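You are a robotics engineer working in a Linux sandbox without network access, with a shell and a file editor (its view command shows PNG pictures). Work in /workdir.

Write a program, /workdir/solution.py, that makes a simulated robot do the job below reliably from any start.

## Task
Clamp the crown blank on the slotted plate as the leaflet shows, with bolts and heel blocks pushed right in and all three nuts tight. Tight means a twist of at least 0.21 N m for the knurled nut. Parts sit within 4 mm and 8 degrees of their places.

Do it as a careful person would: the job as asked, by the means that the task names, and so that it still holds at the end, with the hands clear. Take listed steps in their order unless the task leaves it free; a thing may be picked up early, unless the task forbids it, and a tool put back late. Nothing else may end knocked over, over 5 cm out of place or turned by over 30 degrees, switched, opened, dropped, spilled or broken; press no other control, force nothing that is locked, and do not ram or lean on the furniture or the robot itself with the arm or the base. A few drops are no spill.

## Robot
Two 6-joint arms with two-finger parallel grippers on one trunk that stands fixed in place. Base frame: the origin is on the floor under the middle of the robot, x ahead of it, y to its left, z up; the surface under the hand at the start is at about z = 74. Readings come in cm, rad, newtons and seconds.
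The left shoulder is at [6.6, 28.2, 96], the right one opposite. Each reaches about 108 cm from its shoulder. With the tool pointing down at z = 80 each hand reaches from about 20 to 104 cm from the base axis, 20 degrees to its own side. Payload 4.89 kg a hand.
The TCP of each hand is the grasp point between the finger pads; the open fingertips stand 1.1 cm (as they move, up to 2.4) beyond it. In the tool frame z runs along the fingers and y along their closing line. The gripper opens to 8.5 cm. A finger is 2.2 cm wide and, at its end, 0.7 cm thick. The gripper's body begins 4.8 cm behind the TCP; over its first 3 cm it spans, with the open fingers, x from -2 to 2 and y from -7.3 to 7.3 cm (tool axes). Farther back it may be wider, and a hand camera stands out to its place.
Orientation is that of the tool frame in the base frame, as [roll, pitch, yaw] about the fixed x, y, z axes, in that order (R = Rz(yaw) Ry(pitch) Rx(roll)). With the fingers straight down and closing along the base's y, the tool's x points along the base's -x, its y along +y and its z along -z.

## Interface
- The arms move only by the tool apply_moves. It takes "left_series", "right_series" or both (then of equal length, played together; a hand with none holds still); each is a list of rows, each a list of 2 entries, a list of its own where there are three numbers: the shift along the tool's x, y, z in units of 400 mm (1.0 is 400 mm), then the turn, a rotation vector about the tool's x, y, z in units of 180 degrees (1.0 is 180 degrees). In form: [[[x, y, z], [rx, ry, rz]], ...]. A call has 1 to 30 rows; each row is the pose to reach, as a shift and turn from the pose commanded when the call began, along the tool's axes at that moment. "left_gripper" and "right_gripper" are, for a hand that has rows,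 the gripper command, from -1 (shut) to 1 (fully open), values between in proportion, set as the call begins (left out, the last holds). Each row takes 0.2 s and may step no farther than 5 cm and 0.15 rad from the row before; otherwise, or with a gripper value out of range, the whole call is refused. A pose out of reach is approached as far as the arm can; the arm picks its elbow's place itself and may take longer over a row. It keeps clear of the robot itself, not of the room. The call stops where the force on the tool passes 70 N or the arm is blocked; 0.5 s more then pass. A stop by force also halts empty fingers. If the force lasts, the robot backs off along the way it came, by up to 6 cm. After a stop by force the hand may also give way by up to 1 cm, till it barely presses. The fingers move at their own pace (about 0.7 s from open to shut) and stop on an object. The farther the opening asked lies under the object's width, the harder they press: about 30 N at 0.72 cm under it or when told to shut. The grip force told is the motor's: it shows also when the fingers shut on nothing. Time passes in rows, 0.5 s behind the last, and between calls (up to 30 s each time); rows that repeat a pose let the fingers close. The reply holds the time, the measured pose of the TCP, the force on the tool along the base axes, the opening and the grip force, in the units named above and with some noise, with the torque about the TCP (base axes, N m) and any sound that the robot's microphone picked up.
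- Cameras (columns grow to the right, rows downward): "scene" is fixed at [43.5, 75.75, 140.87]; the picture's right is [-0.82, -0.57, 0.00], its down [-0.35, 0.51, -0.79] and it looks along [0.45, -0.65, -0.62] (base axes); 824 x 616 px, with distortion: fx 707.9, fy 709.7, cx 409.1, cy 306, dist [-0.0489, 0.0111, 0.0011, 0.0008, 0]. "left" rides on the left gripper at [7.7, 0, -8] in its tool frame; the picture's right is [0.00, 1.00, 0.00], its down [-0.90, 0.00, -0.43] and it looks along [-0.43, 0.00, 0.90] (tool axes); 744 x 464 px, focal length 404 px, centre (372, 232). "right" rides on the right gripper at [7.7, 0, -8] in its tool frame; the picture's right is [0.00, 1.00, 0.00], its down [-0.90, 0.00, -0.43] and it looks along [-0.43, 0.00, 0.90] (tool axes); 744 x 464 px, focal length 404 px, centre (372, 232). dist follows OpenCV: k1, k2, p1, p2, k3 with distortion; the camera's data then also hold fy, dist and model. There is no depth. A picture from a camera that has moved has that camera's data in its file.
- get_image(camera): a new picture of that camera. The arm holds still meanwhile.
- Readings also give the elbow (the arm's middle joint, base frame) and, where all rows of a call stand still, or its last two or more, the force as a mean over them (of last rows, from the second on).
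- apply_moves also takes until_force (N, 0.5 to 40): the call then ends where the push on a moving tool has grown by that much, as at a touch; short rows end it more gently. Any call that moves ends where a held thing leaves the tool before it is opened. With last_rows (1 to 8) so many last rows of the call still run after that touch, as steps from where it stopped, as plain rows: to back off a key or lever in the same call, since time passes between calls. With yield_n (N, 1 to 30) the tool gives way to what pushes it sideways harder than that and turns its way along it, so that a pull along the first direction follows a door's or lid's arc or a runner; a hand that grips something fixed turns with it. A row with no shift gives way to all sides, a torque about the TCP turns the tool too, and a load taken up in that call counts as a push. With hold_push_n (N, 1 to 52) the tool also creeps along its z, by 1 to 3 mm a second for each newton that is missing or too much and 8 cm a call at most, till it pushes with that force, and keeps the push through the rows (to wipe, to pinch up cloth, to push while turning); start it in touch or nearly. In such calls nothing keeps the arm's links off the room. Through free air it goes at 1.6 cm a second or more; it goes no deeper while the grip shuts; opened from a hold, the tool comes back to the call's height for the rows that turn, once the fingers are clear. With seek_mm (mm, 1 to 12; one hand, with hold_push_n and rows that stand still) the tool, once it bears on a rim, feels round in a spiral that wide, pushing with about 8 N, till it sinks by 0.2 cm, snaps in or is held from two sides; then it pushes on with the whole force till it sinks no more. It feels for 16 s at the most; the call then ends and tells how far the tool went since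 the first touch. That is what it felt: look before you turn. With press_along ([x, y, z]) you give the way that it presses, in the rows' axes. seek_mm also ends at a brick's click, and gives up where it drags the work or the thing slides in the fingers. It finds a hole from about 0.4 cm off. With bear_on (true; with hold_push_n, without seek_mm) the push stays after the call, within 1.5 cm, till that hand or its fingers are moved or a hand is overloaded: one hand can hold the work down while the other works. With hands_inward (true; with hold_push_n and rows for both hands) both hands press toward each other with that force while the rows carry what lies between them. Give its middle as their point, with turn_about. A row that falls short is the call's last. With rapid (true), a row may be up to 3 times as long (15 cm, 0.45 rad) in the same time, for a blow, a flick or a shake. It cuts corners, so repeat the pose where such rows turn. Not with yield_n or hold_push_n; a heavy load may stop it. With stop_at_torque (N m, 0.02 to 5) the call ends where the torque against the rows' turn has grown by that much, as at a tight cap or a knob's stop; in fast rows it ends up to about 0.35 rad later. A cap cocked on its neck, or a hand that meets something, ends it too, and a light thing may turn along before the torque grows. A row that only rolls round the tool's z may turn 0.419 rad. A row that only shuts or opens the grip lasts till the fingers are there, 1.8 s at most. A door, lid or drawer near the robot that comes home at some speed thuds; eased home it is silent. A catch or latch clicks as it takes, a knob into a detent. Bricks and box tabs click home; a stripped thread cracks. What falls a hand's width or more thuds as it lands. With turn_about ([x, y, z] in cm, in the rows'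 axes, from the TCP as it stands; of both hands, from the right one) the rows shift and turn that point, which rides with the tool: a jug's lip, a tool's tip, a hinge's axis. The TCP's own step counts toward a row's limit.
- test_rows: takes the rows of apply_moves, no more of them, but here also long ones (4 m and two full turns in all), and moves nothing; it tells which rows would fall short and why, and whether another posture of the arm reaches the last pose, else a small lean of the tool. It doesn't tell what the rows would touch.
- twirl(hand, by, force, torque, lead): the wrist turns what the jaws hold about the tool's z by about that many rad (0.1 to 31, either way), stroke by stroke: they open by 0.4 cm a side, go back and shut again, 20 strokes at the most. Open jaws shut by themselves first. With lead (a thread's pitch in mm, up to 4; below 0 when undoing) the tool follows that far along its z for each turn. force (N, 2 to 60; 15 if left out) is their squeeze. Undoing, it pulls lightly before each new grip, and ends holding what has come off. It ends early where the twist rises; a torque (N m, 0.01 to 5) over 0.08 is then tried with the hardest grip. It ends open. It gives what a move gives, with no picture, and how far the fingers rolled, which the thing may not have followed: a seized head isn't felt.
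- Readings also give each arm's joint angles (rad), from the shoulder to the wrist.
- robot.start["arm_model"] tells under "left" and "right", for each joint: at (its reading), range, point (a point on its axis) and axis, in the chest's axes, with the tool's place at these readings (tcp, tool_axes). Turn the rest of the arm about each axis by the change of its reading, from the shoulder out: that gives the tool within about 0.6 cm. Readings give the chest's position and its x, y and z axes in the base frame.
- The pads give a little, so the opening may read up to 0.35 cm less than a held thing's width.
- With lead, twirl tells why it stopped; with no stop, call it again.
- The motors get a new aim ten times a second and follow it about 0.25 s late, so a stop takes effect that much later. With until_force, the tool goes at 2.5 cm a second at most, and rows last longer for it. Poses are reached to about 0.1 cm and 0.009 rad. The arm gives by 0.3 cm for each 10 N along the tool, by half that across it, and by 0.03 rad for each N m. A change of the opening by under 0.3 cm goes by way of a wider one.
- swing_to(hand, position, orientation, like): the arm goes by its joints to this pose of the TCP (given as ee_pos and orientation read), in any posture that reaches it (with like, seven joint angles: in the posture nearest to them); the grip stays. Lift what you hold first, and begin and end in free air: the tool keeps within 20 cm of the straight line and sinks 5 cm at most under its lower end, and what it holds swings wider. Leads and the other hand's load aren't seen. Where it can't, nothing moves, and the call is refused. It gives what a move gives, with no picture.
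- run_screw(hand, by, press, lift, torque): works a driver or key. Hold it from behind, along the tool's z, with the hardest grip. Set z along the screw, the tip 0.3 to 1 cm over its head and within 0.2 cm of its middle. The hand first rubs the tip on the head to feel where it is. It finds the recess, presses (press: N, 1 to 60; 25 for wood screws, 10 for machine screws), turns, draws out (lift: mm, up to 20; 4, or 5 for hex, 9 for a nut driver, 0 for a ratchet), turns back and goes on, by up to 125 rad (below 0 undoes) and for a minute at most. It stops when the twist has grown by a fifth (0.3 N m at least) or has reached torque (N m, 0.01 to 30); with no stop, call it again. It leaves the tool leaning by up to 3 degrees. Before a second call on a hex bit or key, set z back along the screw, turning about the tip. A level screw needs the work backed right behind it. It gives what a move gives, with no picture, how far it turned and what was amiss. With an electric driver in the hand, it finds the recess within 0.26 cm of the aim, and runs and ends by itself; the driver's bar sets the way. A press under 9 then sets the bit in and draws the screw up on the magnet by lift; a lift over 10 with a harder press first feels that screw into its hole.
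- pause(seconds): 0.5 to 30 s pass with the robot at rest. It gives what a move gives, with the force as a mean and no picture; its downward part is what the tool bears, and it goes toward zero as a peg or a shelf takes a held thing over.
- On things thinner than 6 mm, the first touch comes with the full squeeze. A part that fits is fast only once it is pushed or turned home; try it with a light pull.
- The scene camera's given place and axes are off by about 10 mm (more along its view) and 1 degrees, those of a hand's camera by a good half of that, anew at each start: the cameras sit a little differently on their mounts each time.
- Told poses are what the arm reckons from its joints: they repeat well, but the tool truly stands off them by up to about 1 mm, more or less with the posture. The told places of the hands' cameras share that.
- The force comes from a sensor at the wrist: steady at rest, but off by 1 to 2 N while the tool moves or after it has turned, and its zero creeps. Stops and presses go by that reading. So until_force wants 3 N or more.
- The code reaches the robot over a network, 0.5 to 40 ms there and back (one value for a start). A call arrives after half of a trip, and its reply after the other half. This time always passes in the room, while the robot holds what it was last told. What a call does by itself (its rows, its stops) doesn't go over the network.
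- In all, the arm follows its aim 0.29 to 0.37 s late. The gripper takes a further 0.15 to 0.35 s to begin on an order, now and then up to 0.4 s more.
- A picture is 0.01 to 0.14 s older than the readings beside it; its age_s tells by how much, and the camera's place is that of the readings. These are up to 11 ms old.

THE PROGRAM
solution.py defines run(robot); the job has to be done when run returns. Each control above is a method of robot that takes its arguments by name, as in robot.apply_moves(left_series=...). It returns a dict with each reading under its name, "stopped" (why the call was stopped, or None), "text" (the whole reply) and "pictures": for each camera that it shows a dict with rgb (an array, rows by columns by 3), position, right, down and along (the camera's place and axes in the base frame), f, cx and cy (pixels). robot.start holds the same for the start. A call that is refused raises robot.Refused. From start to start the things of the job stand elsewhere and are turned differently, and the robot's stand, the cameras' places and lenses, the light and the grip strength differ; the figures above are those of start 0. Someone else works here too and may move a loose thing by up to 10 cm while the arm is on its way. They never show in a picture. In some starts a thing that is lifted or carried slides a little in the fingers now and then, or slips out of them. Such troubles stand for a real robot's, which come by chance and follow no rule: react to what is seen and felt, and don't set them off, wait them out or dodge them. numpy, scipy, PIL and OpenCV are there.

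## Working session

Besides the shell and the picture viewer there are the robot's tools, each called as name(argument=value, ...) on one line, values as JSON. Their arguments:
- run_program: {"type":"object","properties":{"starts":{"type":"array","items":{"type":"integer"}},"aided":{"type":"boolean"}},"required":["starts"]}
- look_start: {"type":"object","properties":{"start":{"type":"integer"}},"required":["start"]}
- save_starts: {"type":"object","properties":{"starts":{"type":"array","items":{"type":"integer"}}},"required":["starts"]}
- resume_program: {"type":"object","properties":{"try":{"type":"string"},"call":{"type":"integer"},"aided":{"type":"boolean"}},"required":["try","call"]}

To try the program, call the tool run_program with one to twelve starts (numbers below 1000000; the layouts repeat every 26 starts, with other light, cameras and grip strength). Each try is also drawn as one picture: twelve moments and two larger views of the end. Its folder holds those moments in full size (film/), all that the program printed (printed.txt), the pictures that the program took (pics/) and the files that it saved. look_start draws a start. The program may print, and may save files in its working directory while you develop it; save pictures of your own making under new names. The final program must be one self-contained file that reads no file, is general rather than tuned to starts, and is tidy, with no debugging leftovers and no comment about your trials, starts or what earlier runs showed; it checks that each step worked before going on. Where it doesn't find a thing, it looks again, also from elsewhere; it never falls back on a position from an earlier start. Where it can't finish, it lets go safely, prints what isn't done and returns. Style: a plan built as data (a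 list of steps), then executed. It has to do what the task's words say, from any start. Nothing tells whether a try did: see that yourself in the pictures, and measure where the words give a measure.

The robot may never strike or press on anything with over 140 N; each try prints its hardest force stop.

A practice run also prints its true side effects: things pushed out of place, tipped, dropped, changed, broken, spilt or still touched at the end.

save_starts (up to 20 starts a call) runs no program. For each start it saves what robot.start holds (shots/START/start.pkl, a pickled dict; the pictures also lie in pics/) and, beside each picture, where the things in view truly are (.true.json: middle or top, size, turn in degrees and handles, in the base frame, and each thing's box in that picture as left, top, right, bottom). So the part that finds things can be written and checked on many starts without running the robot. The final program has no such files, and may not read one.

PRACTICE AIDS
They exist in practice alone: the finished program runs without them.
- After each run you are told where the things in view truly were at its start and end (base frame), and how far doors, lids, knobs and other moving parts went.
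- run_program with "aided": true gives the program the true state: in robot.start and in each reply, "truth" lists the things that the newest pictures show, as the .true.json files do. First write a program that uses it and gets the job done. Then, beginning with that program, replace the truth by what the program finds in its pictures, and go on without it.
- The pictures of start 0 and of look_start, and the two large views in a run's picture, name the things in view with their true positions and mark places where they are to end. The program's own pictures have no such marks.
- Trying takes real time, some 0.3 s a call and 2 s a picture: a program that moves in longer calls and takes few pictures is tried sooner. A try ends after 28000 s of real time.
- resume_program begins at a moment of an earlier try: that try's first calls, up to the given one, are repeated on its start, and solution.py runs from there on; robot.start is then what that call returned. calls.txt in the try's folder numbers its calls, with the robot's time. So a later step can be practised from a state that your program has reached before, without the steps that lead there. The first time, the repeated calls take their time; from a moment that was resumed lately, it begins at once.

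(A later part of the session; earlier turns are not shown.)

```bash
cd /workdir; cat lib.py ed.py mk.sh par.sh o.sh tr.py; cat t9.py t12.py; ls dev; cat dev/s1.py
```

```text
import glob,pickle,time,sys
exec(compile(''.join(open(f).read() for f in sorted(glob.glob('src/[a-z]_*.py'))),'all.py','exec'))
open('all.py','w').write(''.join(open(f).read() for f in sorted(glob.glob('src/[a-z]_*.py'))))
from mont import mont,gam
np.set_printoptions(suppress=True,precision=2,linewidth=170)
def overlay(p,things,box=None,size=None,flip=True,g=.8):
    if box is None: box=(0,0,744,464)
    elif isinstance(box,Thing):
        uv=p.project(box.hull); c=(uv.min(0)+uv.max(0))/2; h=np.ptp(uv,axis=0).max()/2+12; box=(*(c-h),*(c+h))
    sc=(size or 744)/(box[2]-box[0])
    M=np.array([[-sc,0,sc*box[2]],[0,-sc,sc*box[3]]]); im=cv2.warpAffine(gam(p.image,g),M,(int(round((box[2]-box[0])*sc)),int(round((box[3]-box[1])*sc))),flags=cv2.INTER_CUBIC)
    for t in things:
        P,uv,_=p.outline(t.kind.shape,t.pose)
        for q in uv[p.sees(P)]@M[:,:2].T+M[:,2]: cv2.circle(im,(int(q[0]*8),int(q[1]*8)),4,(255,0,0),-1,cv2.LINE_AA,3)
    return im
NAMES={'washer':'clamp washer'}
def versus(t,truth):
    c=[u for u in truth if u['name']==NAMES.get(t.kind.name,t.kind.name)]
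    if not c: return ''
    u=min(c,key=lambda u:norm(u['centre']-t.middle)); s='%.2f'%norm(u['centre']-t.middle)
    if t.kind.symmetry<3: s+='/%.0f'%np.degrees(wrap(yaw_of(t.pose)-rad(u['yaw']),2*PI/t.kind.symmetry))
    return s
def sub(p,*pairs):
    import glob
    p=glob.glob(f'/workdir/src/{p}_*.py')[0] if len(p)==1 else p
    s=open(p).read()
    for a,b in zip(pairs[::2],pairs[1::2]):
        if isinstance(a,tuple):
            assert s.count(a[0])==1,(s.count(a[0]),a[0]); i=s.index(a[0]); j=s.index(a[1],i+1) if a[1] else len(s); s=s[:i]+b+s[j:]
        else:
            assert s.count(a)==1,(s.count(a),a); s=s.replace(a,b)
    open(p,'w').write(s)
(cat src/a_geometry.py src/b_shapes.py; grep -v "^exec\|^from mont" geo.py; cat dev/arm1.py; for f in "$@"; do cat dev/$f.py; done) > solution.py; python3 -m py_compile solution.py
# par.sh script args... : runs script once per arg, two at a time
export OMP_NUM_THREADS=1 OPENBLAS_NUM_THREADS=1
s=$1; shift
for a in "$@"; do echo $a; done | xargs -P2 -I{} sh -c "timeout -s INT ${TO:-150} python3 -u $s {} > /tmp/o_{} 2>&1"
for a in "$@"; do head -${N:-14} /tmp/o_$a | cut -c1-600; done
d=$(ls -d runs/*${1}* | tail -1); sed -e 's/([a-z]* hand): the force on the tool changed by as much as was asked.*/F/' -e 's/  */ /g' -e 's/\[ /[/g' -e 's/\. / /g' -e 's/stops so far[^|]*//' $d/out.txt
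import json,pickle,numpy as np
def truth(i):
    T={}
    for c in ('scene','left','right'):
        for t in json.load(open(f'shots/{i}/pics/000_{c}.true.json'))['things']:
            T[(t['name'],tuple(t['centre']))]=t
    return list(T.values())
if __name__=='__main__':
  for i in range(26):
    s=pickle.load(open(f'shots/{i}/start.pkl','rb'))
    T=truth(i)
    print(i,len(T),s['left_ee_pos'],s['right_ee_pos'],s['chest position'],s['pictures']['scene']['position'])
    o=''
    for n in sorted(set(t['name'] for t in T)):
        o+=' '+n.split()[-1][:2]+n[0]+':'+' '.join('%.0f,%.0f'%(t['centre'][0],t['centre'][1])+('/%.0f'%t['yaw'] if n[0] in 'hst' else '')+('' if t['foot_top_z'][0] in(74.0,75.8) else '@%.1f'%t['foot_top_z'][0])+('T%d'%t['tilt'] if t['tilt'] else '') for t in T if t['name']==n)
    print('   ',o)
  print(set((t['name'],tuple(t['size'])) for i in range(26) for t in truth(i)))
from lib import *
def load(d):
    st,LOG=pickle.load(open(d+'/log.pkl','rb'))[:2]
    class R: start=st
    arms={s:Arm(R,s) for s in('left','right')}; w=World(); PP=[]; truth=[t for l in LOG[:14] for t in l[3] or []]
    for s,A in arms.items():
        P=[]
        for l in LOG[:14]:
            if l[0]==s: A.gap=l[1]; P.append(Picture(A,l[2]))
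        T=calibrate(A,P[4:]+P[2:4],spot_plate(P[:4],(85,0,74),(24,40))); e=0; M=inverse(CAMERA_MOUNT)@A.mount
        print(s,T[:3,3],np.degrees(yaw_of(T)).round(2),round(e,2),M[:3,3],rotvec_of(M)*1000)
        if w.plate: A.frame=w.plate.pose@inverse(T)
        else: w.plate=Thing(PLATE,T,True); w.things.append(w.plate); w.table=T[2,3]
        PP+=P
    return w,PP,truth,arms
if __name__=='__main__':
  for d in sorted(glob.glob('runs/'+sys.argv[1])):
    print(d); t=time.time(); w,PP,truth,arms=load(d); t1=time.time()
    print(w.find_leaflet(PP),w.things[-1].pose[:3,3],np.degrees(yaw_of(w.things[-1].pose)).round(1),end=' '); t2=time.time()
    w.take_stock(PP); print('times',np.diff([t,t1,t2,time.time()]))
    for k in MOVABLE: print('  ',k.name[-6:],' '.join('%.2f:%s%s'%(t.score,versus(t,truth),'L'*(lean_of(t.pose)>.1).item()) for t in w.loose(k)),end=';')
    print()
  ims=[overlay(PP[i],w.things) for i in(0,2,4,6,9,10)]
  for i,k in((2,4),(3,6)): ims[i][~PP[k].open[::-1,::-1],2]+=60
  mont(ims,2)
# offline planning on true layouts
from lib import *
from tr import truth
KN={'crown blank':BLANK,'rest button':BUTTON,'tee bolt':BOLT,'heel block':HEEL,'strap clamp':STRAP,'clamp washer':WASHER}
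def desc(m):
    a=m.start@m.grip.tool; b=m.way[0]@m.grip.tool; t=lambda T:np.degrees(np.arctan2(-T[2,0],-T[2,2]))
    return '%s%s%s%.1f(%d,%d)'%(m.part.kind.name.split()[-1][:2],'' if m.final else '*',m.arm.side[0].upper(),m.cost,round(t(a)),round(t(b)))
def simulate(w,arms,kinds=None):
    pl=Planner(w,arms); t0=time.time(); o=[]
    for kind in kinds or SEATS:
        for slot in (1,2,0)[:kind.count]:
            for k in range(5):
                if not w.loose(kind): break
                try: m=pl.next_move(kind,slot)
                except Setback as e: o.append('FAIL '+str(e)); break
                pl.active=m.arm; o.append(desc(m)); m.part.pose=m.way[-1]
                if m.final: m.part.fixed=True; m.part.pose=SEATS[kind].pose(w.plate.pose,slot); break
    print('%.0fs'%(time.time()-t0),' '.join(o))
if __name__=='__main__':
    from t9 import load
    import os
    d='runs/'+sys.argv[1]; w,PP,tr,arms=load(d); w.map_table(PP); print(w.spots.min(0),w.spots.max(0))
    if not os.path.exists(d+'/w.pkl'):
        w.find_leaflet(PP); w.take_stock(PP); pickle.dump([(t.kind.name,t.pose,t.fixed) for t in w.things[1:]],open(d+'/w.pkl','wb'))
    K={k.name:k for k in MOVABLE+(LEAFLET,)}; w.things[1:]=[Thing(K[n],p,f) for n,p,f in pickle.load(open(d+'/w.pkl','rb'))]
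    print(len(w.things)); simulate(w,list(arms.values()))
arm1.py
base0.py
e1.py
e2.py
e3.py
e4.py
e5.py
kin0.py
lib0.py
s1.py
x1.py
import pickle
def run(robot):
    LOG=[]
    arms=[Arm(robot,'left'),Arm(robot,'right')]; w=World()
    g=robot.get_image
    class R:
        start=robot.start; apply_moves=staticmethod(robot.apply_moves)
        @staticmethod
        def get_image(camera):
            r=g(camera=camera); LOG.append((camera,A.gap,r['pictures'][camera],r.get('truth'))); return r
    for A in arms: A.robot=R
    arms[1].move(arms[1].rest)
    try:
      for A in arms:
        P=[]
        for x,y,d,s in ((70,33,38,20),(95,33,42,35),(95,11,42,35),(70,11,38,20)):
            A.move(A.viewpoint((x,y*A.sign,74),d,0,rad(s))); P.append(A.look())
        T=w.spot_plate(P); c=T[:3,3]+3*UP
        for d,h,s,gp in ((29,0,15,8.5),(27,-65,30,5),(27,65,20,2.5)):
            A.move(A.viewpoint(c,d,A.heading_to(c)+rad(h)*A.sign,rad(s)),gap=gp); P.append(A.look())
        A.move(A.rest,gap=8.5)
    finally: pickle.dump(({k:v for k,v in robot.start.items() if k!='pictures'},LOG),open('log.pkl','wb'))
```

View /workdir/start0/pics/000_scene.png

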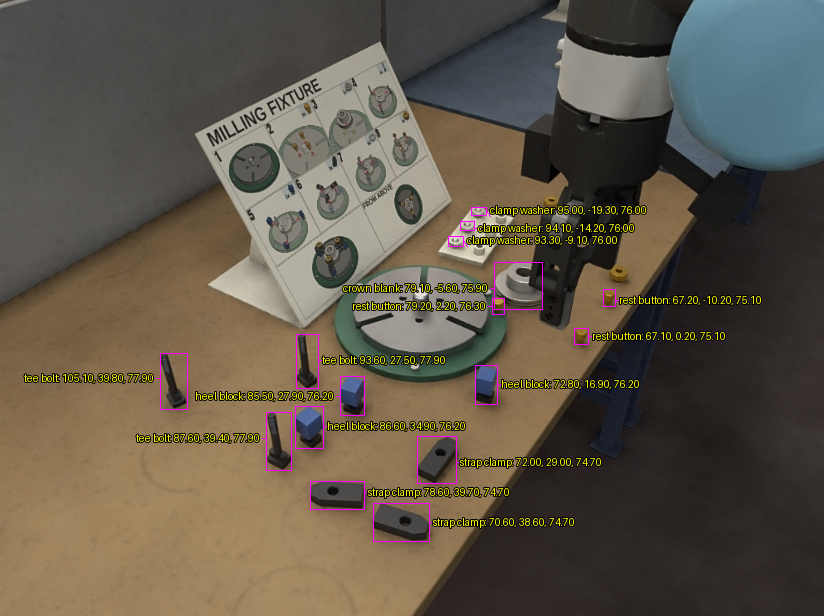

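```bash
cd /workdir && cat dev/arm1.py | head -80; echo ------; cat dev/x1.py; echo ------; cat dev/e5.py; ls runs; bash o.sh 010 | tail -40
```

```text
import pickle
LOG=[]
DOWN = pose(rotvec=(0, PI, 0))
def tool(position,yaw=0,tilt=0): return pose(position,(0,0,yaw))@pose(rotvec=(0,-tilt,0))@DOWN
class Arm:
    def __init__(s,robot,side):
        s.robot,s.side=robot,side; s.sign=1 if side=='left' else -1; s.off=np.zeros(3); s.offR=np.eye(3); s.read(robot.start)
    def read(s,r):
        k=s.side; s.rep=r; s.raw=pose(r[k+'_ee_pos'],Rotation.from_euler('xyz',r[k+'_orientation']).as_rotvec())
        s.F=np.array(r[k+'_ft_force']); s.M=np.array(r[k+'_wrist_torque']); s.gap=r[k+'_finger_gap']; s.gf=r[k+'_finger_force']
    @property
    def T(s):
        T=shifted(s.raw,s.off); T[:3,:3]=s.offR@T[:3,:3]; return T
    def stretch(s,T):
        W=T[:3,3]-24.2*T[:3,2]-[6,42*s.sign,96]; h=np.arctan2(W[1],W[0])+s.sign*np.arcsin(13.4/norm(W[:2]))
        n=np.array([-np.sin(h),np.cos(h),0]); a=unit(np.cross(T[:3,2],n)); return norm(W+13.4*s.sign*n-10*a)
    def play(s,Ts,grip=None,**kw):
        for i in range(0,len(Ts),30):
            I=inverse(s.T); a={s.side+'_series':[[((I@T)[:3,3]/40).tolist(),(rotvec_of(I@T)/PI).tolist()] for T in Ts[i:i+30]]}
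            if grip is not None: a[s.side+'_gripper']=float(np.clip(grip/4.25-1,-1,1))
            s.read(s.robot.apply_moves(**a,**kw)); s.goal=Ts[-1]
            if s.rep['stopped']: break
        return s.rep
    def line(s,A,B,step=4.5):
        d,a=apart(A,B); n=int(max(d/step,a/.14))+1
        return [between(A,B,k/n) for k in range(1,n+1)]
    def go(s,T=None,step=4.5,wait=0,**kw):
        T=s.T if T is None else T
        return s.play(s.line(s.T,T,step)+[T]*wait,**kw)
    def by(s,d,**kw): return s.go(shifted(s.T,d),**kw)
    def show(s,tag=''):
        print(tag,s.side[0],s.rep['time_s'],s.T[:3,3].round(2),'e',(s.T-s.goal)[:3,3].round(2),(1000*rotvec_of(s.T@inverse(s.goal))).round(),'F',s.F,s.M,'g',s.gap,s.gf,'|'.join(x for x in s.rep['text'].split('\n') if not x.startswith(('left_','right_','time_s','chest')) and 'allow' not in x))
    def aim(s,pt,dist,yaw=0,tilt=0,up=0):
        T=tool(pt,yaw,tilt); a=np.array([-np.sin(.445-up),0,np.cos(.445-up)])
        return T@pose(-(np.array([7.7,0,-8.1])+a*dist))
    def pic(s,tag='',cam=None):
        cam=cam or s.side
        rep=s.robot.get_image(camera=cam); rep['last']={k:v for k,v in s.rep.items() if k!='pictures'}; LOG.append((tag,cam,rep))
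        if cam==s.side:
            v=V(LOG[-1]); S=v.told@inverse(MOUNT); s.off=S[:3,3]-s.raw[:3,3]; s.offR=S[:3,:3]@s.raw[:3,:3].T; return v
def run(robot):
    import sys,traceback; o=sys.stdout; sys.stdout=open('out.txt','w')
    try: main(robot)
    except Exception: traceback.print_exc(file=sys.stdout); print('crash',file=o)
    pickle.dump(LOG,open('log.pkl','wb')); sys.stdout.flush()
------
FP=(2.28,5.65,.72,1.08,.68,.008,0)
def tipz(g): return 2.28+np.sqrt(5.65**2-(g/2-.72)**2)-5.65
FN=dict(plate=plate,button=button,nut=nut,washer=washer,blank=blank,bolt=bolt,heel=heel,strap=strap)
SH={k:f() for k,f in FN.items()}
SH['nut']=nut(1.38,.95,.5,1.6,.06,.55)
class FK(tuple):
    def __ne__(s,o): return o!='finger'
    __hash__=tuple.__hash__
B=lambda k,x: SH[k] if isinstance(k,str) else fing(k[1],*FP)
X=dict(left=np.array([0.2419, 0.4453, 1.3202, -0.0047, -0.0053, 0.0044]),right=np.array([-0.1855, -0.1051, -1.0345, -0.0097, -0.0055, -0.0023]),P=np.array([82.95,-.98,74.03,PI]))
def see(v,kind,p,reaches=(8,5,3,2,2),pz=1e-4):
    x=dict(X,O=np.array(p,float)); x=bundle([(v,kind,place('O'))],x,B,['O'],dict(O=[1,1,pz,.2 if kind in('plate','bolt','heel','strap') else 1e-5]),reaches,False)
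    print('  see',kind,x['O'].round(3),(x['O']-p).round(3)); return x['O']
def inhand(A,kind,G,tag='held'):
    v=A.pic(tag); x=dict(X,O=np.zeros(6))
    x=bundle([(v,kind,lambda x,v:inverse(MOUNT@pose(x[v.side][:3],x[v.side][3:]))@pose(x['O'][:3],x['O'][3:])@G)],x,B,['O'],dict(O=[1,1,1,.01,.1,.01]),(6,4,3,2),False)
    print('  inhand',kind,x['O'].round(3)); return v
def PT(p): return pose(p[:3],(0,0,p[3]))
def travel(A,T,z=92,**kw):
    a=A.T; h0=shifted(a,[0,0,max(0,z-a[2,3])]); h1=shifted(T,[0,0,max(0,z-T[2,3])])
    A.play(A.line(a,h0)+A.line(h0,h1)+A.line(h1,T),**kw)
def pick(A,kind,p,yaw,ztip,width,dx=0,tilt=0):
    def G(p): return PT(p)@tool([dx,0,ztip],yaw,tilt)@pose([0,0,-tipz(width)])
    travel(A,shifted(G(p),[0,0,8 if kind=='bolt' else 5]),grip=min(8.5,width+3))
    p=see(A.pic('pick'),kind,p)
    A.go(G(p),step=2,grip=width+1.6); A.show('at '+kind); g=inverse(A.T)@PT(p); g[1,3]=0
    A.go(grip=0,wait=3); A.show('shut'); inhand(A,kind,g)
    A.by([0,0,4],step=2); A.show('lifted'); inhand(A,kind,g)
    return g
def over(A,kind,g,local,h=1.5):
    travel(A,shifted(PT(X['P'])@local@inverse(g),[0,0,h]),z=92 if kind!='bolt' else 95)
    v=inhand(A,kind,g,'over'); P=see(v,'plate',X['P'],(4,3,2,2),.02); T=PT(P)@local@inverse(g); return T
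def leave(A,width,up=5):
    A.go(grip=width+1.2,wait=2); A.by([0,0,up],step=2); A.pic('after')
def park(A): travel(A,tool([55,A.sign*40,100]),z=100)
def slot(k,r,z): return about_z(k*2*PI/3)@pose([r,0,z])
def sink(A,T,h,tag):
    A.go(shifted(T,[0,0,h+.3]),step=1); A.show(tag+' pre')
    A.go(shifted(T,[0,0,-.4]),step=.2,until_force=5); A.show(tag+' in (want e=.4)')
------
def tr(): print([(t['name'],t['centre'],t['yaw'],t['tilt'],t['foot_top_z'],t['size']) for t in LOG[-1][2]['truth'] if norm(np.array(t['centre'][:2])-[77,-1])<3])
def main(robot):
    L=Arm(robot,'left'); R=Arm(robot,'right')
    a=rad(157)
    g=pick(L,'strap',[64.6-.4*np.cos(a),21.6-.4*np.sin(a),74,a],PI,.25,2.4,dx=.4)
    T=over(L,'strap',g,slot(0,5.62,5.5),5); sink(L,T,3.6,'strap'); leave(L,2.4,7); tr()
    park(L)
    g=pick(R,'washer',[91,-20.8,75.8,0],0,-.1,2.4)
    T=over(R,'washer',g,slot(0,5.62,6.9)@about_z(PI),4); 
    sink(R,T,2.2,'washer'); leave(R,2.4,7); tr()
    g=pick(R,'nut',[63.2,-23.1,74,0],0,.5,2.8)
    T=over(R,'nut',g,slot(0,5.62,9.1)@about_z(PI),2); sink(R,T,0,'nut'); R.pic()
    R.go(wait=4,hold_push_n=5); R.show('push'); R.pic()
    for k in range(6):
        R.read(robot.twirl(hand='right',by=6.28 if k<2 else 25,lead=1.5,torque=.3,force=15)); R.show('twirl'); R.pic(); tr()
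        if k==0: print({k:v for k,v in R.rep.items() if k[:4] not in('left','righ','ches','trut','text')})
    R.by([0,0,6]); R.pic(); tr()
003_start13
004_start0
005_start0
007_start0
008_start22
008_start48
008_start74
009_start22
010_start22
011_start0
011_start11
011_start12
011_start13
011_start17
011_start5
 see plate [83.005 -0.923 74.033 3.139] [0.055 0.057 0.003 -0.003]
strap pre l 139.0 [77.03 -0.86 85.95] e [0.04 0.04 -0 ] [-0 -1 -2.] F [1.3 0.3 -1.1] [-0.05 0.17 0 ] g 2.41 39.6 
strap in (want e=.4) l 144.2 [76.99 -0.94 82 ] e [0 -0.04 0.35] [-0 -1 -2.] F [-0.3 -0.8 -0.7] [0.13 -0.04 0 ] g 2.41 39.8 |stopped in row 22 F
[('heel block', [75.1, -1.0, 77.4], -1.0, 0, [75.2, 79.5], [2.2, 2.4, 4.3]), ('strap clamp', [76.9, -1.0, 80.2], 180.0, 0, [79.5, 80.9], [5.8, 2.4, 1.4]), ('tee bolt', [77.4, -1.0, 79.1], -1.0, 0, [75.2, 83.1], [2.4, 1.8, 7.9])]
 see washer [91.023 -20.716 75.8 -0 ] [0.023 0.084 0 -0 ]
at washer r 155.9 [91 -20.7 77.94] e [-0.02 0.01 -0.02] [3 -5 8.] F [0.1 0.4 0.2] [-0.05 0.05 0.01] g 4.03 0.2 
shut r 157.9 [91.01 -20.7 78.03] e [0.01 0 0.09] [-2 -0 -0.] F [0.2 0.2 0.5] [-0.02 0.06 -0.01] g 2.41 40.0 
 inhand washer [0.085 -0.045 0.057 -0.015 -0.018 -0 ]
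lifted r 159.2 [91.04 -20.71 81.95] e [0.03 -0.01 -0.08] [2 0 0.] F [0.6 0.2 -0.6] [-0.01 0.11 -0.02] g 2.41 40.0 
 inhand washer [0.048 -0.028 0.137 -0.014 -0.025 -0 ]
 inhand washer [0.042 -0.018 0.115 -0.01 -0.022 -0 ]
 see plate [82.902 -0.941 74.053 3.143] [-0.048 0.039 0.023 0.001]
washer pre r 163.2 [77.29 -1.01 85.61] e [0.03 -0.05 0.02] [-3 1 -1.] F [0.4 -0.2 -0.1] [0.03 0.07 -0.01] g 2.41 40.1 
washer in (want e=.4) r 166.7 [77.29 -0.95 83.24] e [0.03 0.01 0.55] [-3 -0 -2.] F [-0.6 -0.1 0.7] [-0.01 -0.03 0 ] g 2.41 39.4 |stopped in row 15 F
[('heel block', [75.1, -1.0, 77.4], -1.0, 0, [75.2, 79.5], [2.2, 2.4, 4.3]), ('strap clamp', [76.9, -1.0, 80.2], 180.0, 0, [79.5, 80.9], [5.8, 2.4, 1.4]), ('clamp washer', [77.4, -1.0, 81.1], -91.0, 0, [80.9, 81.3], [2.4, 2.4, 0.4]), ('tee bolt', [77.4, -1.0, 79.1], -1.0, 0, [75.2, 83.1], [2.4, 1.8, 7.9])]
 see nut [63.143 -23.028 74 -0 ] [-0.057 0.072 0 -0 ]
at nut r 173.8 [63.05 -23.08 76.78] e [-0.09 -0.06 0.04] [-0 5 -2.] F [0.1 0.4 0.4] [-0.06 0.02 -0.01] g 4.35 0.0 
shut r 175.8 [63.06 -23.08 76.76] e [0.01 0 -0.02] [2 -0 -0.] F [-0.1 0.4 0.1] [-0.07 -0.01 0 ] g 2.81 39.8 
 inhand nut [0.056 0.01 -0.047 -0.001 -0.018 -0 ]
lifted r 177.1 [63.14 -23.15 80.72] e [0.01 -0.02 -0.03] [-2 0 0.] F [0 0.4 -1.1] [-0.08 0 -0.01] g 2.81 39.4 
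 inhand nut [-0.013 0.005 0.062 0.002 -0.029 0 ]
 inhand nut [0.022 0.006 0.017 0.004 -0.03 0 ]
 see plate [82.916 -1.041 74.05 3.137] [-0.034 -0.061 0.02 -0.005]
nut pre r 180.9 [77.22 -1.04 86.18] e [0.02 -0.03 -0.05] [1 -4 -3.] F [0 0.2 -0.5] [-0.05 0.01 0 ] g 2.81 39.1 
nut in (want e=.4) r 182.3 [77.22 -1.04 85.54] e [0.02 -0.03 0.01] [-1 4 -3.] F [0.3 -0.2 -0.2] [0.05 0.02 0.02] g 2.81 39.6 
push r 184.0 [77.18 -1.06 84.84] e [-0.02 -0.01 -0.7 ] [5 -3 -0.] F [1.4 1.7 5.3] [0.18 -0.07 -0.02] g 2.81 39.9 
twirl r 213.8 [77.27 -0.95 84.8 ] e [0.08 0.1 -0.74] [5 11 11.] F [0 -0.1 -0.2] [0.03 0 0.02] g 4.21 0.0 |fingers rolled: 6.283|strokes: 4
[('heel block', [75.0, -1.0, 77.4], -1.0, 0, [75.2, 79.5], [2.2, 2.4, 4.3]), ('strap clamp', [76.9, -1.0, 80.2], 180.0, 0, [79.5, 80.9], [5.8, 2.4, 1.4]), ('clamp washer', [77.4, -1.0, 81.1], -91.0, 0, [80.9, 81.3], [2.4, 2.4, 0.4]), ('tee bolt', [77.3, -1.0, 79.1], -2.0, 0, [75.2, 83.1], [2.4, 1.8, 7.9])]
{'stopped': None, 'time_s': 213.8, '
twirl r 243.8 [77.28 -0.96 84.69] e [0.09 0.09 -0.85] [6 8 14.] F [-0.1 -0.3 -0.2] [0.08 -0.04 0 ] g 4.21 0.1 |fingers rolled: 6.283|strokes: 4
[('heel block', [75.0, -1.0, 77.4], -1.0, 0, [75.2, 79.5], [2.2, 2.4, 4.3]), ('strap clamp', [77.0, -1.0, 80.2], 180.0, 0, [79.5, 80.9], [5.8, 2.4, 1.4]), ('clamp washer', [77.4, -1.0, 81.1], -92.0, 0, [80.9, 81.3], [2.4, 2.4, 0.4]), ('tee bolt', [77.3, -1.0, 79.1], -2.0, 0, [75.2, 83.1], [2.4, 1.8, 7.9])]
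twirl r 309.9 [77.41 -1.02 84.43] e [0.21 0.03 -1.12] [-15 -5 -2254.] F [4.4 4.7 1.3] [-0.88 0.81 -0.24] g 4.15 0.1 |fingers rolled: 17.977|strokes: 7
[('heel block', [75.0, -1.0, 77.4], -1.0, 0, [75.2, 79.5], [2.2, 2.4, 4.3]), ('strap clamp', [77.0, -1.0, 80.2], 180.0, 0, [79.5, 80.9], [5.8, 2.4, 1.4]), ('clamp washer', [77.4, -1.0, 81.1], -93.0, 0, [80.9, 81.3], [2.4, 2.4, 0.4]), ('tee bolt', [77.4, -1.0, 79.1], -2.0, 0, [75.2, 83.1], [2.4, 1.8, 7.9])]
twirl r 359.4 [77.36 -1.05 84.2 ] e [0.16 -0.01 -1.34] [-2 2 -715.] F [1.8 2 0.1] [-0.36 0.32 -0.08] g 4.23 0.0 |fingers rolled: 7.749|strokes: 5|stopped: the twist at the wrist rose to the torque asked for
[('heel block', [75.0, -1.0, 77.4], -1.0, 0, [75.2, 79.5], [2.2, 2.4, 4.3]), ('strap clamp', [77.0, -1.0, 80.2], 180.0, 2, [79.4, 81.0], [5.8, 2.4, 1.4]), ('clamp washer', [77.4, -1.0, 81.1], -93.0, 2, [80.8, 81.3], [2.4, 2.4, 0.4]), ('tee bolt', [77.4, -1.0, 79.2], -2.0, 1, [75.2, 83.2], [2.4, 1.8, 7.9])]
twirl r 372.4 [77.38 -1.1 84.28] e [0.18 -0.06 -1.26] [-4 4 -984.] F [2.3 2.3 0.4] [-0.45 0.42 -0.13] g 4.15 0.0 |fingers rolled: 0.244|strokes: 2|stopped: the twist at the wrist rose to the torque asked for
[('heel block', [75.0, -1.0, 77.4], -1.0, 0, [75.2, 79.5], [2.2, 2.4, 4.3]), ('strap clamp', [77.0, -1.0, 80.2], 180.0, 2, [79.4, 81.0], [5.8, 2.4, 1.4]), ('clamp washer', [77.4, -1.0, 81.1], -93.0, 2, [80.8, 81.3], [2.4, 2.4, 0.4]), ('tee bolt', [77.4, -1.0, 79.2], -2.0, 1, [75.3, 83.2], [2.4, 1.8, 7.9])]
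twirl r 385.2 [77.41 -1.13 84.27] e [0.22 -0.08 -1.28] [-7 7 -1180.] F [2.7 2.5 0.7] [-0.49 0.49 -0.15] g 4.15 0.1 |fingers rolled: 0.017|strokes: 2|stopped: the twist at the wrist rose to the torque asked for
[('heel block', [75.0, -1.0, 77.4], -1.0, 0, [75.2, 79.5], [2.2, 2.4, 4.3]), ('strap clamp', [77.0, -1.0, 80.2], 179.0, 2, [79.4, 81.0], [5.8, 2.4, 1.4]), ('clamp washer', [77.4, -1.0, 81.1], -93.0, 2, [80.8, 81.3], [2.4, 2.4, 0.4]), ('tee bolt', [77.4, -1.0, 79.2], -2.0, 1, [75.3, 83.2], [2.4, 1.8, 7.9])]
[('heel block', [75.0, -1.0, 77.4], -1.0, 0, [75.2, 79.5], [2.2, 2.4, 4.3]), ('strap clamp', [77.0, -1.0, 80.2], 179.0, 2, [79.4, 81.0], [5.8, 2.4, 1.4]), ('clamp washer', [77.4, -1.0, 81.1], -93.0, 2, [80.8, 81.3], [2.4, 2.4, 0.4]), ('tee bolt', [77.4, -1.0, 79.2], -2.0, 1, [75.3, 83.2], [2.4, 1.8, 7.9])]
```

```bash
cd /workdir && cat dev/e4.py | head -60; bash o.sh 009 | grep -i "bolt\|heel\|slid" | head -30 | cut -c1-200; cat runs/010_start22/calls.txt | tail -12 | cut -c1-250; ls runs/010_start22 runs/010_start22/pics | head -30
```

```text
def main(robot):
    L=Arm(robot,'left'); R=Arm(robot,'right'); park(L)
    for p,k,y0,y in (([73.3,-14.7,74,0],0,0,0),([74.4,-7.2,75.2,0],1,125-180,-60),([95.3,-29.3,74,0],2,0,60)):
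        p[3]=rad(y0)
        g=pick(R,'button',p,0,1.35,1.6)
        loc=slot(k,-3.1,1.8); loc[:3,:3]=about_z(rad(y)-PI)[:3,:3]
        T=over(R,'button',g,loc,3); sink(R,T,1.2,'button'); leave(R,1.6)
    g=pick(R,'blank',[77.1,-21.8,74,0],0,1.7,5)
    T=over(R,'blank',g,pose([0,0,4],(0,0,PI)),3); sink(R,T,1.4,'blank'); leave(R,5)
    park(R)
    g=pick(L,'bolt',[80.5,13.4,74,0],0,2.3,1)
    T=over(L,'bolt',g,slot(0,11.,1.2)@about_z(PI),1); sink(L,T,0,'bolt')
    L.go(shifted(T,[0,0,L.T[2,3]-T[2,3]+.02])); L.pic('entry'); T=L.T
    for k in range(1,14):
        L.go(shifted(T,[k*.5,0,0]),step=.25,until_force=8); L.show('slide')
        if L.rep['stopped']: break
    inhand(L,'bolt',g); leave(L,1,8)
    g=pick(L,'heel',[72.3,7.7,74,rad(-33)],0,2.2,2.4)
    T=over(L,'heel',g,slot(0,11.,1.2)@about_z(PI),1); sink(L,T,0,'heel')
    L.go(shifted(T,[0,0,L.T[2,3]-T[2,3]+.02])); L.pic('entry'); T=L.T
    for k in range(1,9):
        L.go(shifted(T,[k*.5,0,0]),step=.25,until_force=8); L.show('slide')
        if L.rep['stopped']: break
    inhand(L,'heel',g); leave(L,2.4,8)
    print([(t['name'],t['centre'],t['yaw'],t['tilt']) for t in LOG[-1][2]['truth'] if norm(np.array(t['centre'][:2])-X['P'][:2])<12])
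 see bolt [80.55 13.478 74 -0.001] [0.05 0.078 0 -0.001]
at bolt l 80.2 [80.55 13.53 78.62] e [-0 0.05 0.04] [-1 0 2.] F [-0.3 -0.6 -0.1] [0.08 -0.04 0.01] g 2.55 0.1 
 inhand bolt [0.086 0.008 -0.108 0 -0.021 0 ]
 inhand bolt [-0.971 0.008 1.006 -0.002 0.101 0.002]
 inhand bolt [-0.585 0.012 0.879 -0 0.017 -0.001]
bolt pre l 87.7 [72.24 -1.06 82.61] e [0.28 -0.07 2.47] [-0 -15 0.] F [-0.8 -0.3 4.6] [0.09 -0.01 -0.01] g 0.96 40.0 |stopped in row 3 (left hand): the force on the tool passed its limit at 79 N (the 
bolt in (want e=.4) l 88.8 [72.28 -1.07 82.62] e [0.32 -0.08 3.18] [-0 -10 1.] F [-0.4 0.3 1.8] [0 -0.07 0 ] g 0.96 39.3 |stopped in row 3 F
slide l 90.9 [72.49 -0.94 82.59] e [0.03 0.09 -0.02] [0 -0 -1.] F [-1 0.4 0 ] [-0.07 -0.1 -0.01] g 0.96 40.0 
slide l 91.9 [72.95 -1.05 82.58] e [-0.01 -0.02 -0.03] [0 -0 -1.] F [-1.1 0.4 0.4] [-0.09 -0.19 0 ] g 0.96 39.9 
slide l 93.2 [73.46 -1.01 82.62] e [0 0.02 0.01] [8 3 -0.] F [-0.2 1.5 -0.6] [0.21 0.13 0.01] g 0.96 40.0 
slide l 94.4 [73.96 -1 82.61] e [0 0.03 0 ] [5 5 -0.] F [-1 3.9 0.1] [0.1 0.08 0.01] g 0.96 39.5 
slide l 95.6 [74.4 -0.98 82.6 ] e [-0.06 0.05 -0.01] [0 -4 0.] F [-1.9 4.8 1.2] [0.37 0.14 -0.01] g 0.96 40.1 
slide l 97.0 [74.96 -1 82.59] e [0 0.03 -0.02] [1 0 0.] F [-1.7 5.3 1 ] [0.4 0.08 -0.02] g 0.96 39.6 
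slide l 98.3 [75 -0.99 82.59] e [-0.46 0.04 -0.02] [3 4 -0.] F [-2.1 5.1 0.2] [0.14 -0.01 -0.03] g 0.96 40.0 |stopped in row 3 F
 inhand bolt [-0.338 0.08 0.534 0.001 0.06 0.001]
 see heel [72.325 7.695 74 -0.584] [0.025 -0.005 -0 -0.008]
at heel l 105.6 [72.32 7.77 78.42] e [-0.01 0.07 -0.04] [-1 -1 -4.] F [1.1 0 -0.8] [0.01 0.08 -0.01] g 4.03 0.1 
 inhand heel [-0.113 0.003 0.038 -0 0.046 -0.001]
 inhand heel [-0.2 -0.028 0.138 -0.006 0.038 -0 ]
 inhand heel [-0.128 0.015 0.051 0.001 0.053 0.001]
heel pre l 112.7 [71.81 -0.81 79.9 ] e [-0.07 -0.04 -0.05] [2 0 6.] F [0.8 -0.2 -1.3] [0.04 0.1 0.01] g 2.41 40.1 
heel in (want e=.4) l 114.3 [71.93 -0.79 79.61] e [0.05 -0.02 0.36] [0 0 -1.] F [0 0.3 -0.5] [-0.08 0.01 -0.01] g 2.41 40.6 |stopped in row 4 F
slide l 116.4 [72.34 -0.74 79.65] e [0 0.06 0.02] [-2 0 -0.] F [-1.4 -0.4 0.7] [-0.02 -0.15 0 ] g 2.41 39.5 
slide l 117.6 [72.81 -0.85 79.66] e [-0.03 -0.05 0.03] [-2 0 -0.] F [-1.3 0 -0.2] [0 -0.06 0 ] g 2.41 39.7 
slide l 118.9 [73.24 -0.87 79.64] e [-0.1 -0.07 0.01] [-3 2 -0.] F [-1.2 -3.3 0.5] [0.05 0.12 0 ] g 2.41 39.6 
slide l 120.1 [73.87 -0.88 79.66] e [0.03 -0.08 0.03] [-5 2 -2.] F [-1.7 -3.6 -1 ] [-0.24 0.06 0.01] g 2.41 39.1 
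slide l 121.1 [74.28 -0.87 79.64] e [-0.06 -0.07 0.01] [-5 -2 7.] F [-3.4 -7.8 1 ] [-0.13 0.04 0.03] g 2.41 39.4 
slide l 122.4 [74.86 -0.9 79.67] e [0.02 -0.1 0.04] [0 2 -2.] F [-4.3 -8.3 0.9] [-0.39 0.05 0.07] g 2.41 39.5 
slide l 123.4 [75.17 -0.89 79.65] e [-0.17 -0.09 0.02] [-2 5 -2.] F [-7.7 -10.1 1.3] [-0.29 0.25 0.11] g 2.41 39.7 
slide l 124.6 [75.21 -0.9 79.66] e [-0.63 -0.1 0.03] [-2 16 -2.] F [0.2 -0.4 -0.5] [-0.05 0.12 0.02] g 2.41 39.9 |stopped in row 3 F
153 243.8 s twirl
154 243.8 s get_image
155 309.9 s twirl
156 309.9 s get_image
157 359.4 s twirl
158 359.4 s get_image
159 372.4 s twirl
160 372.4 s get_image
161 385.2 s twirl
162 385.3 s get_image
163 386.3 s apply_moves
164 386.3 s get_image
runs/010_start22:
calls.txt
film
film.png
log.pkl
out.txt
pics
printed.txt
solution.py

runs/010_start22/pics:
128_left.json
128_left.png
130_left.json
130_left.png
134_left.json
134_left.png
136_left.json
136_left.png
138_left.json
138_left.png
145_left.json
145_left.png
148_right.json
148_right.png
152_right.json
152_right.png
154_right.json
154_right.png
156_right.json
```

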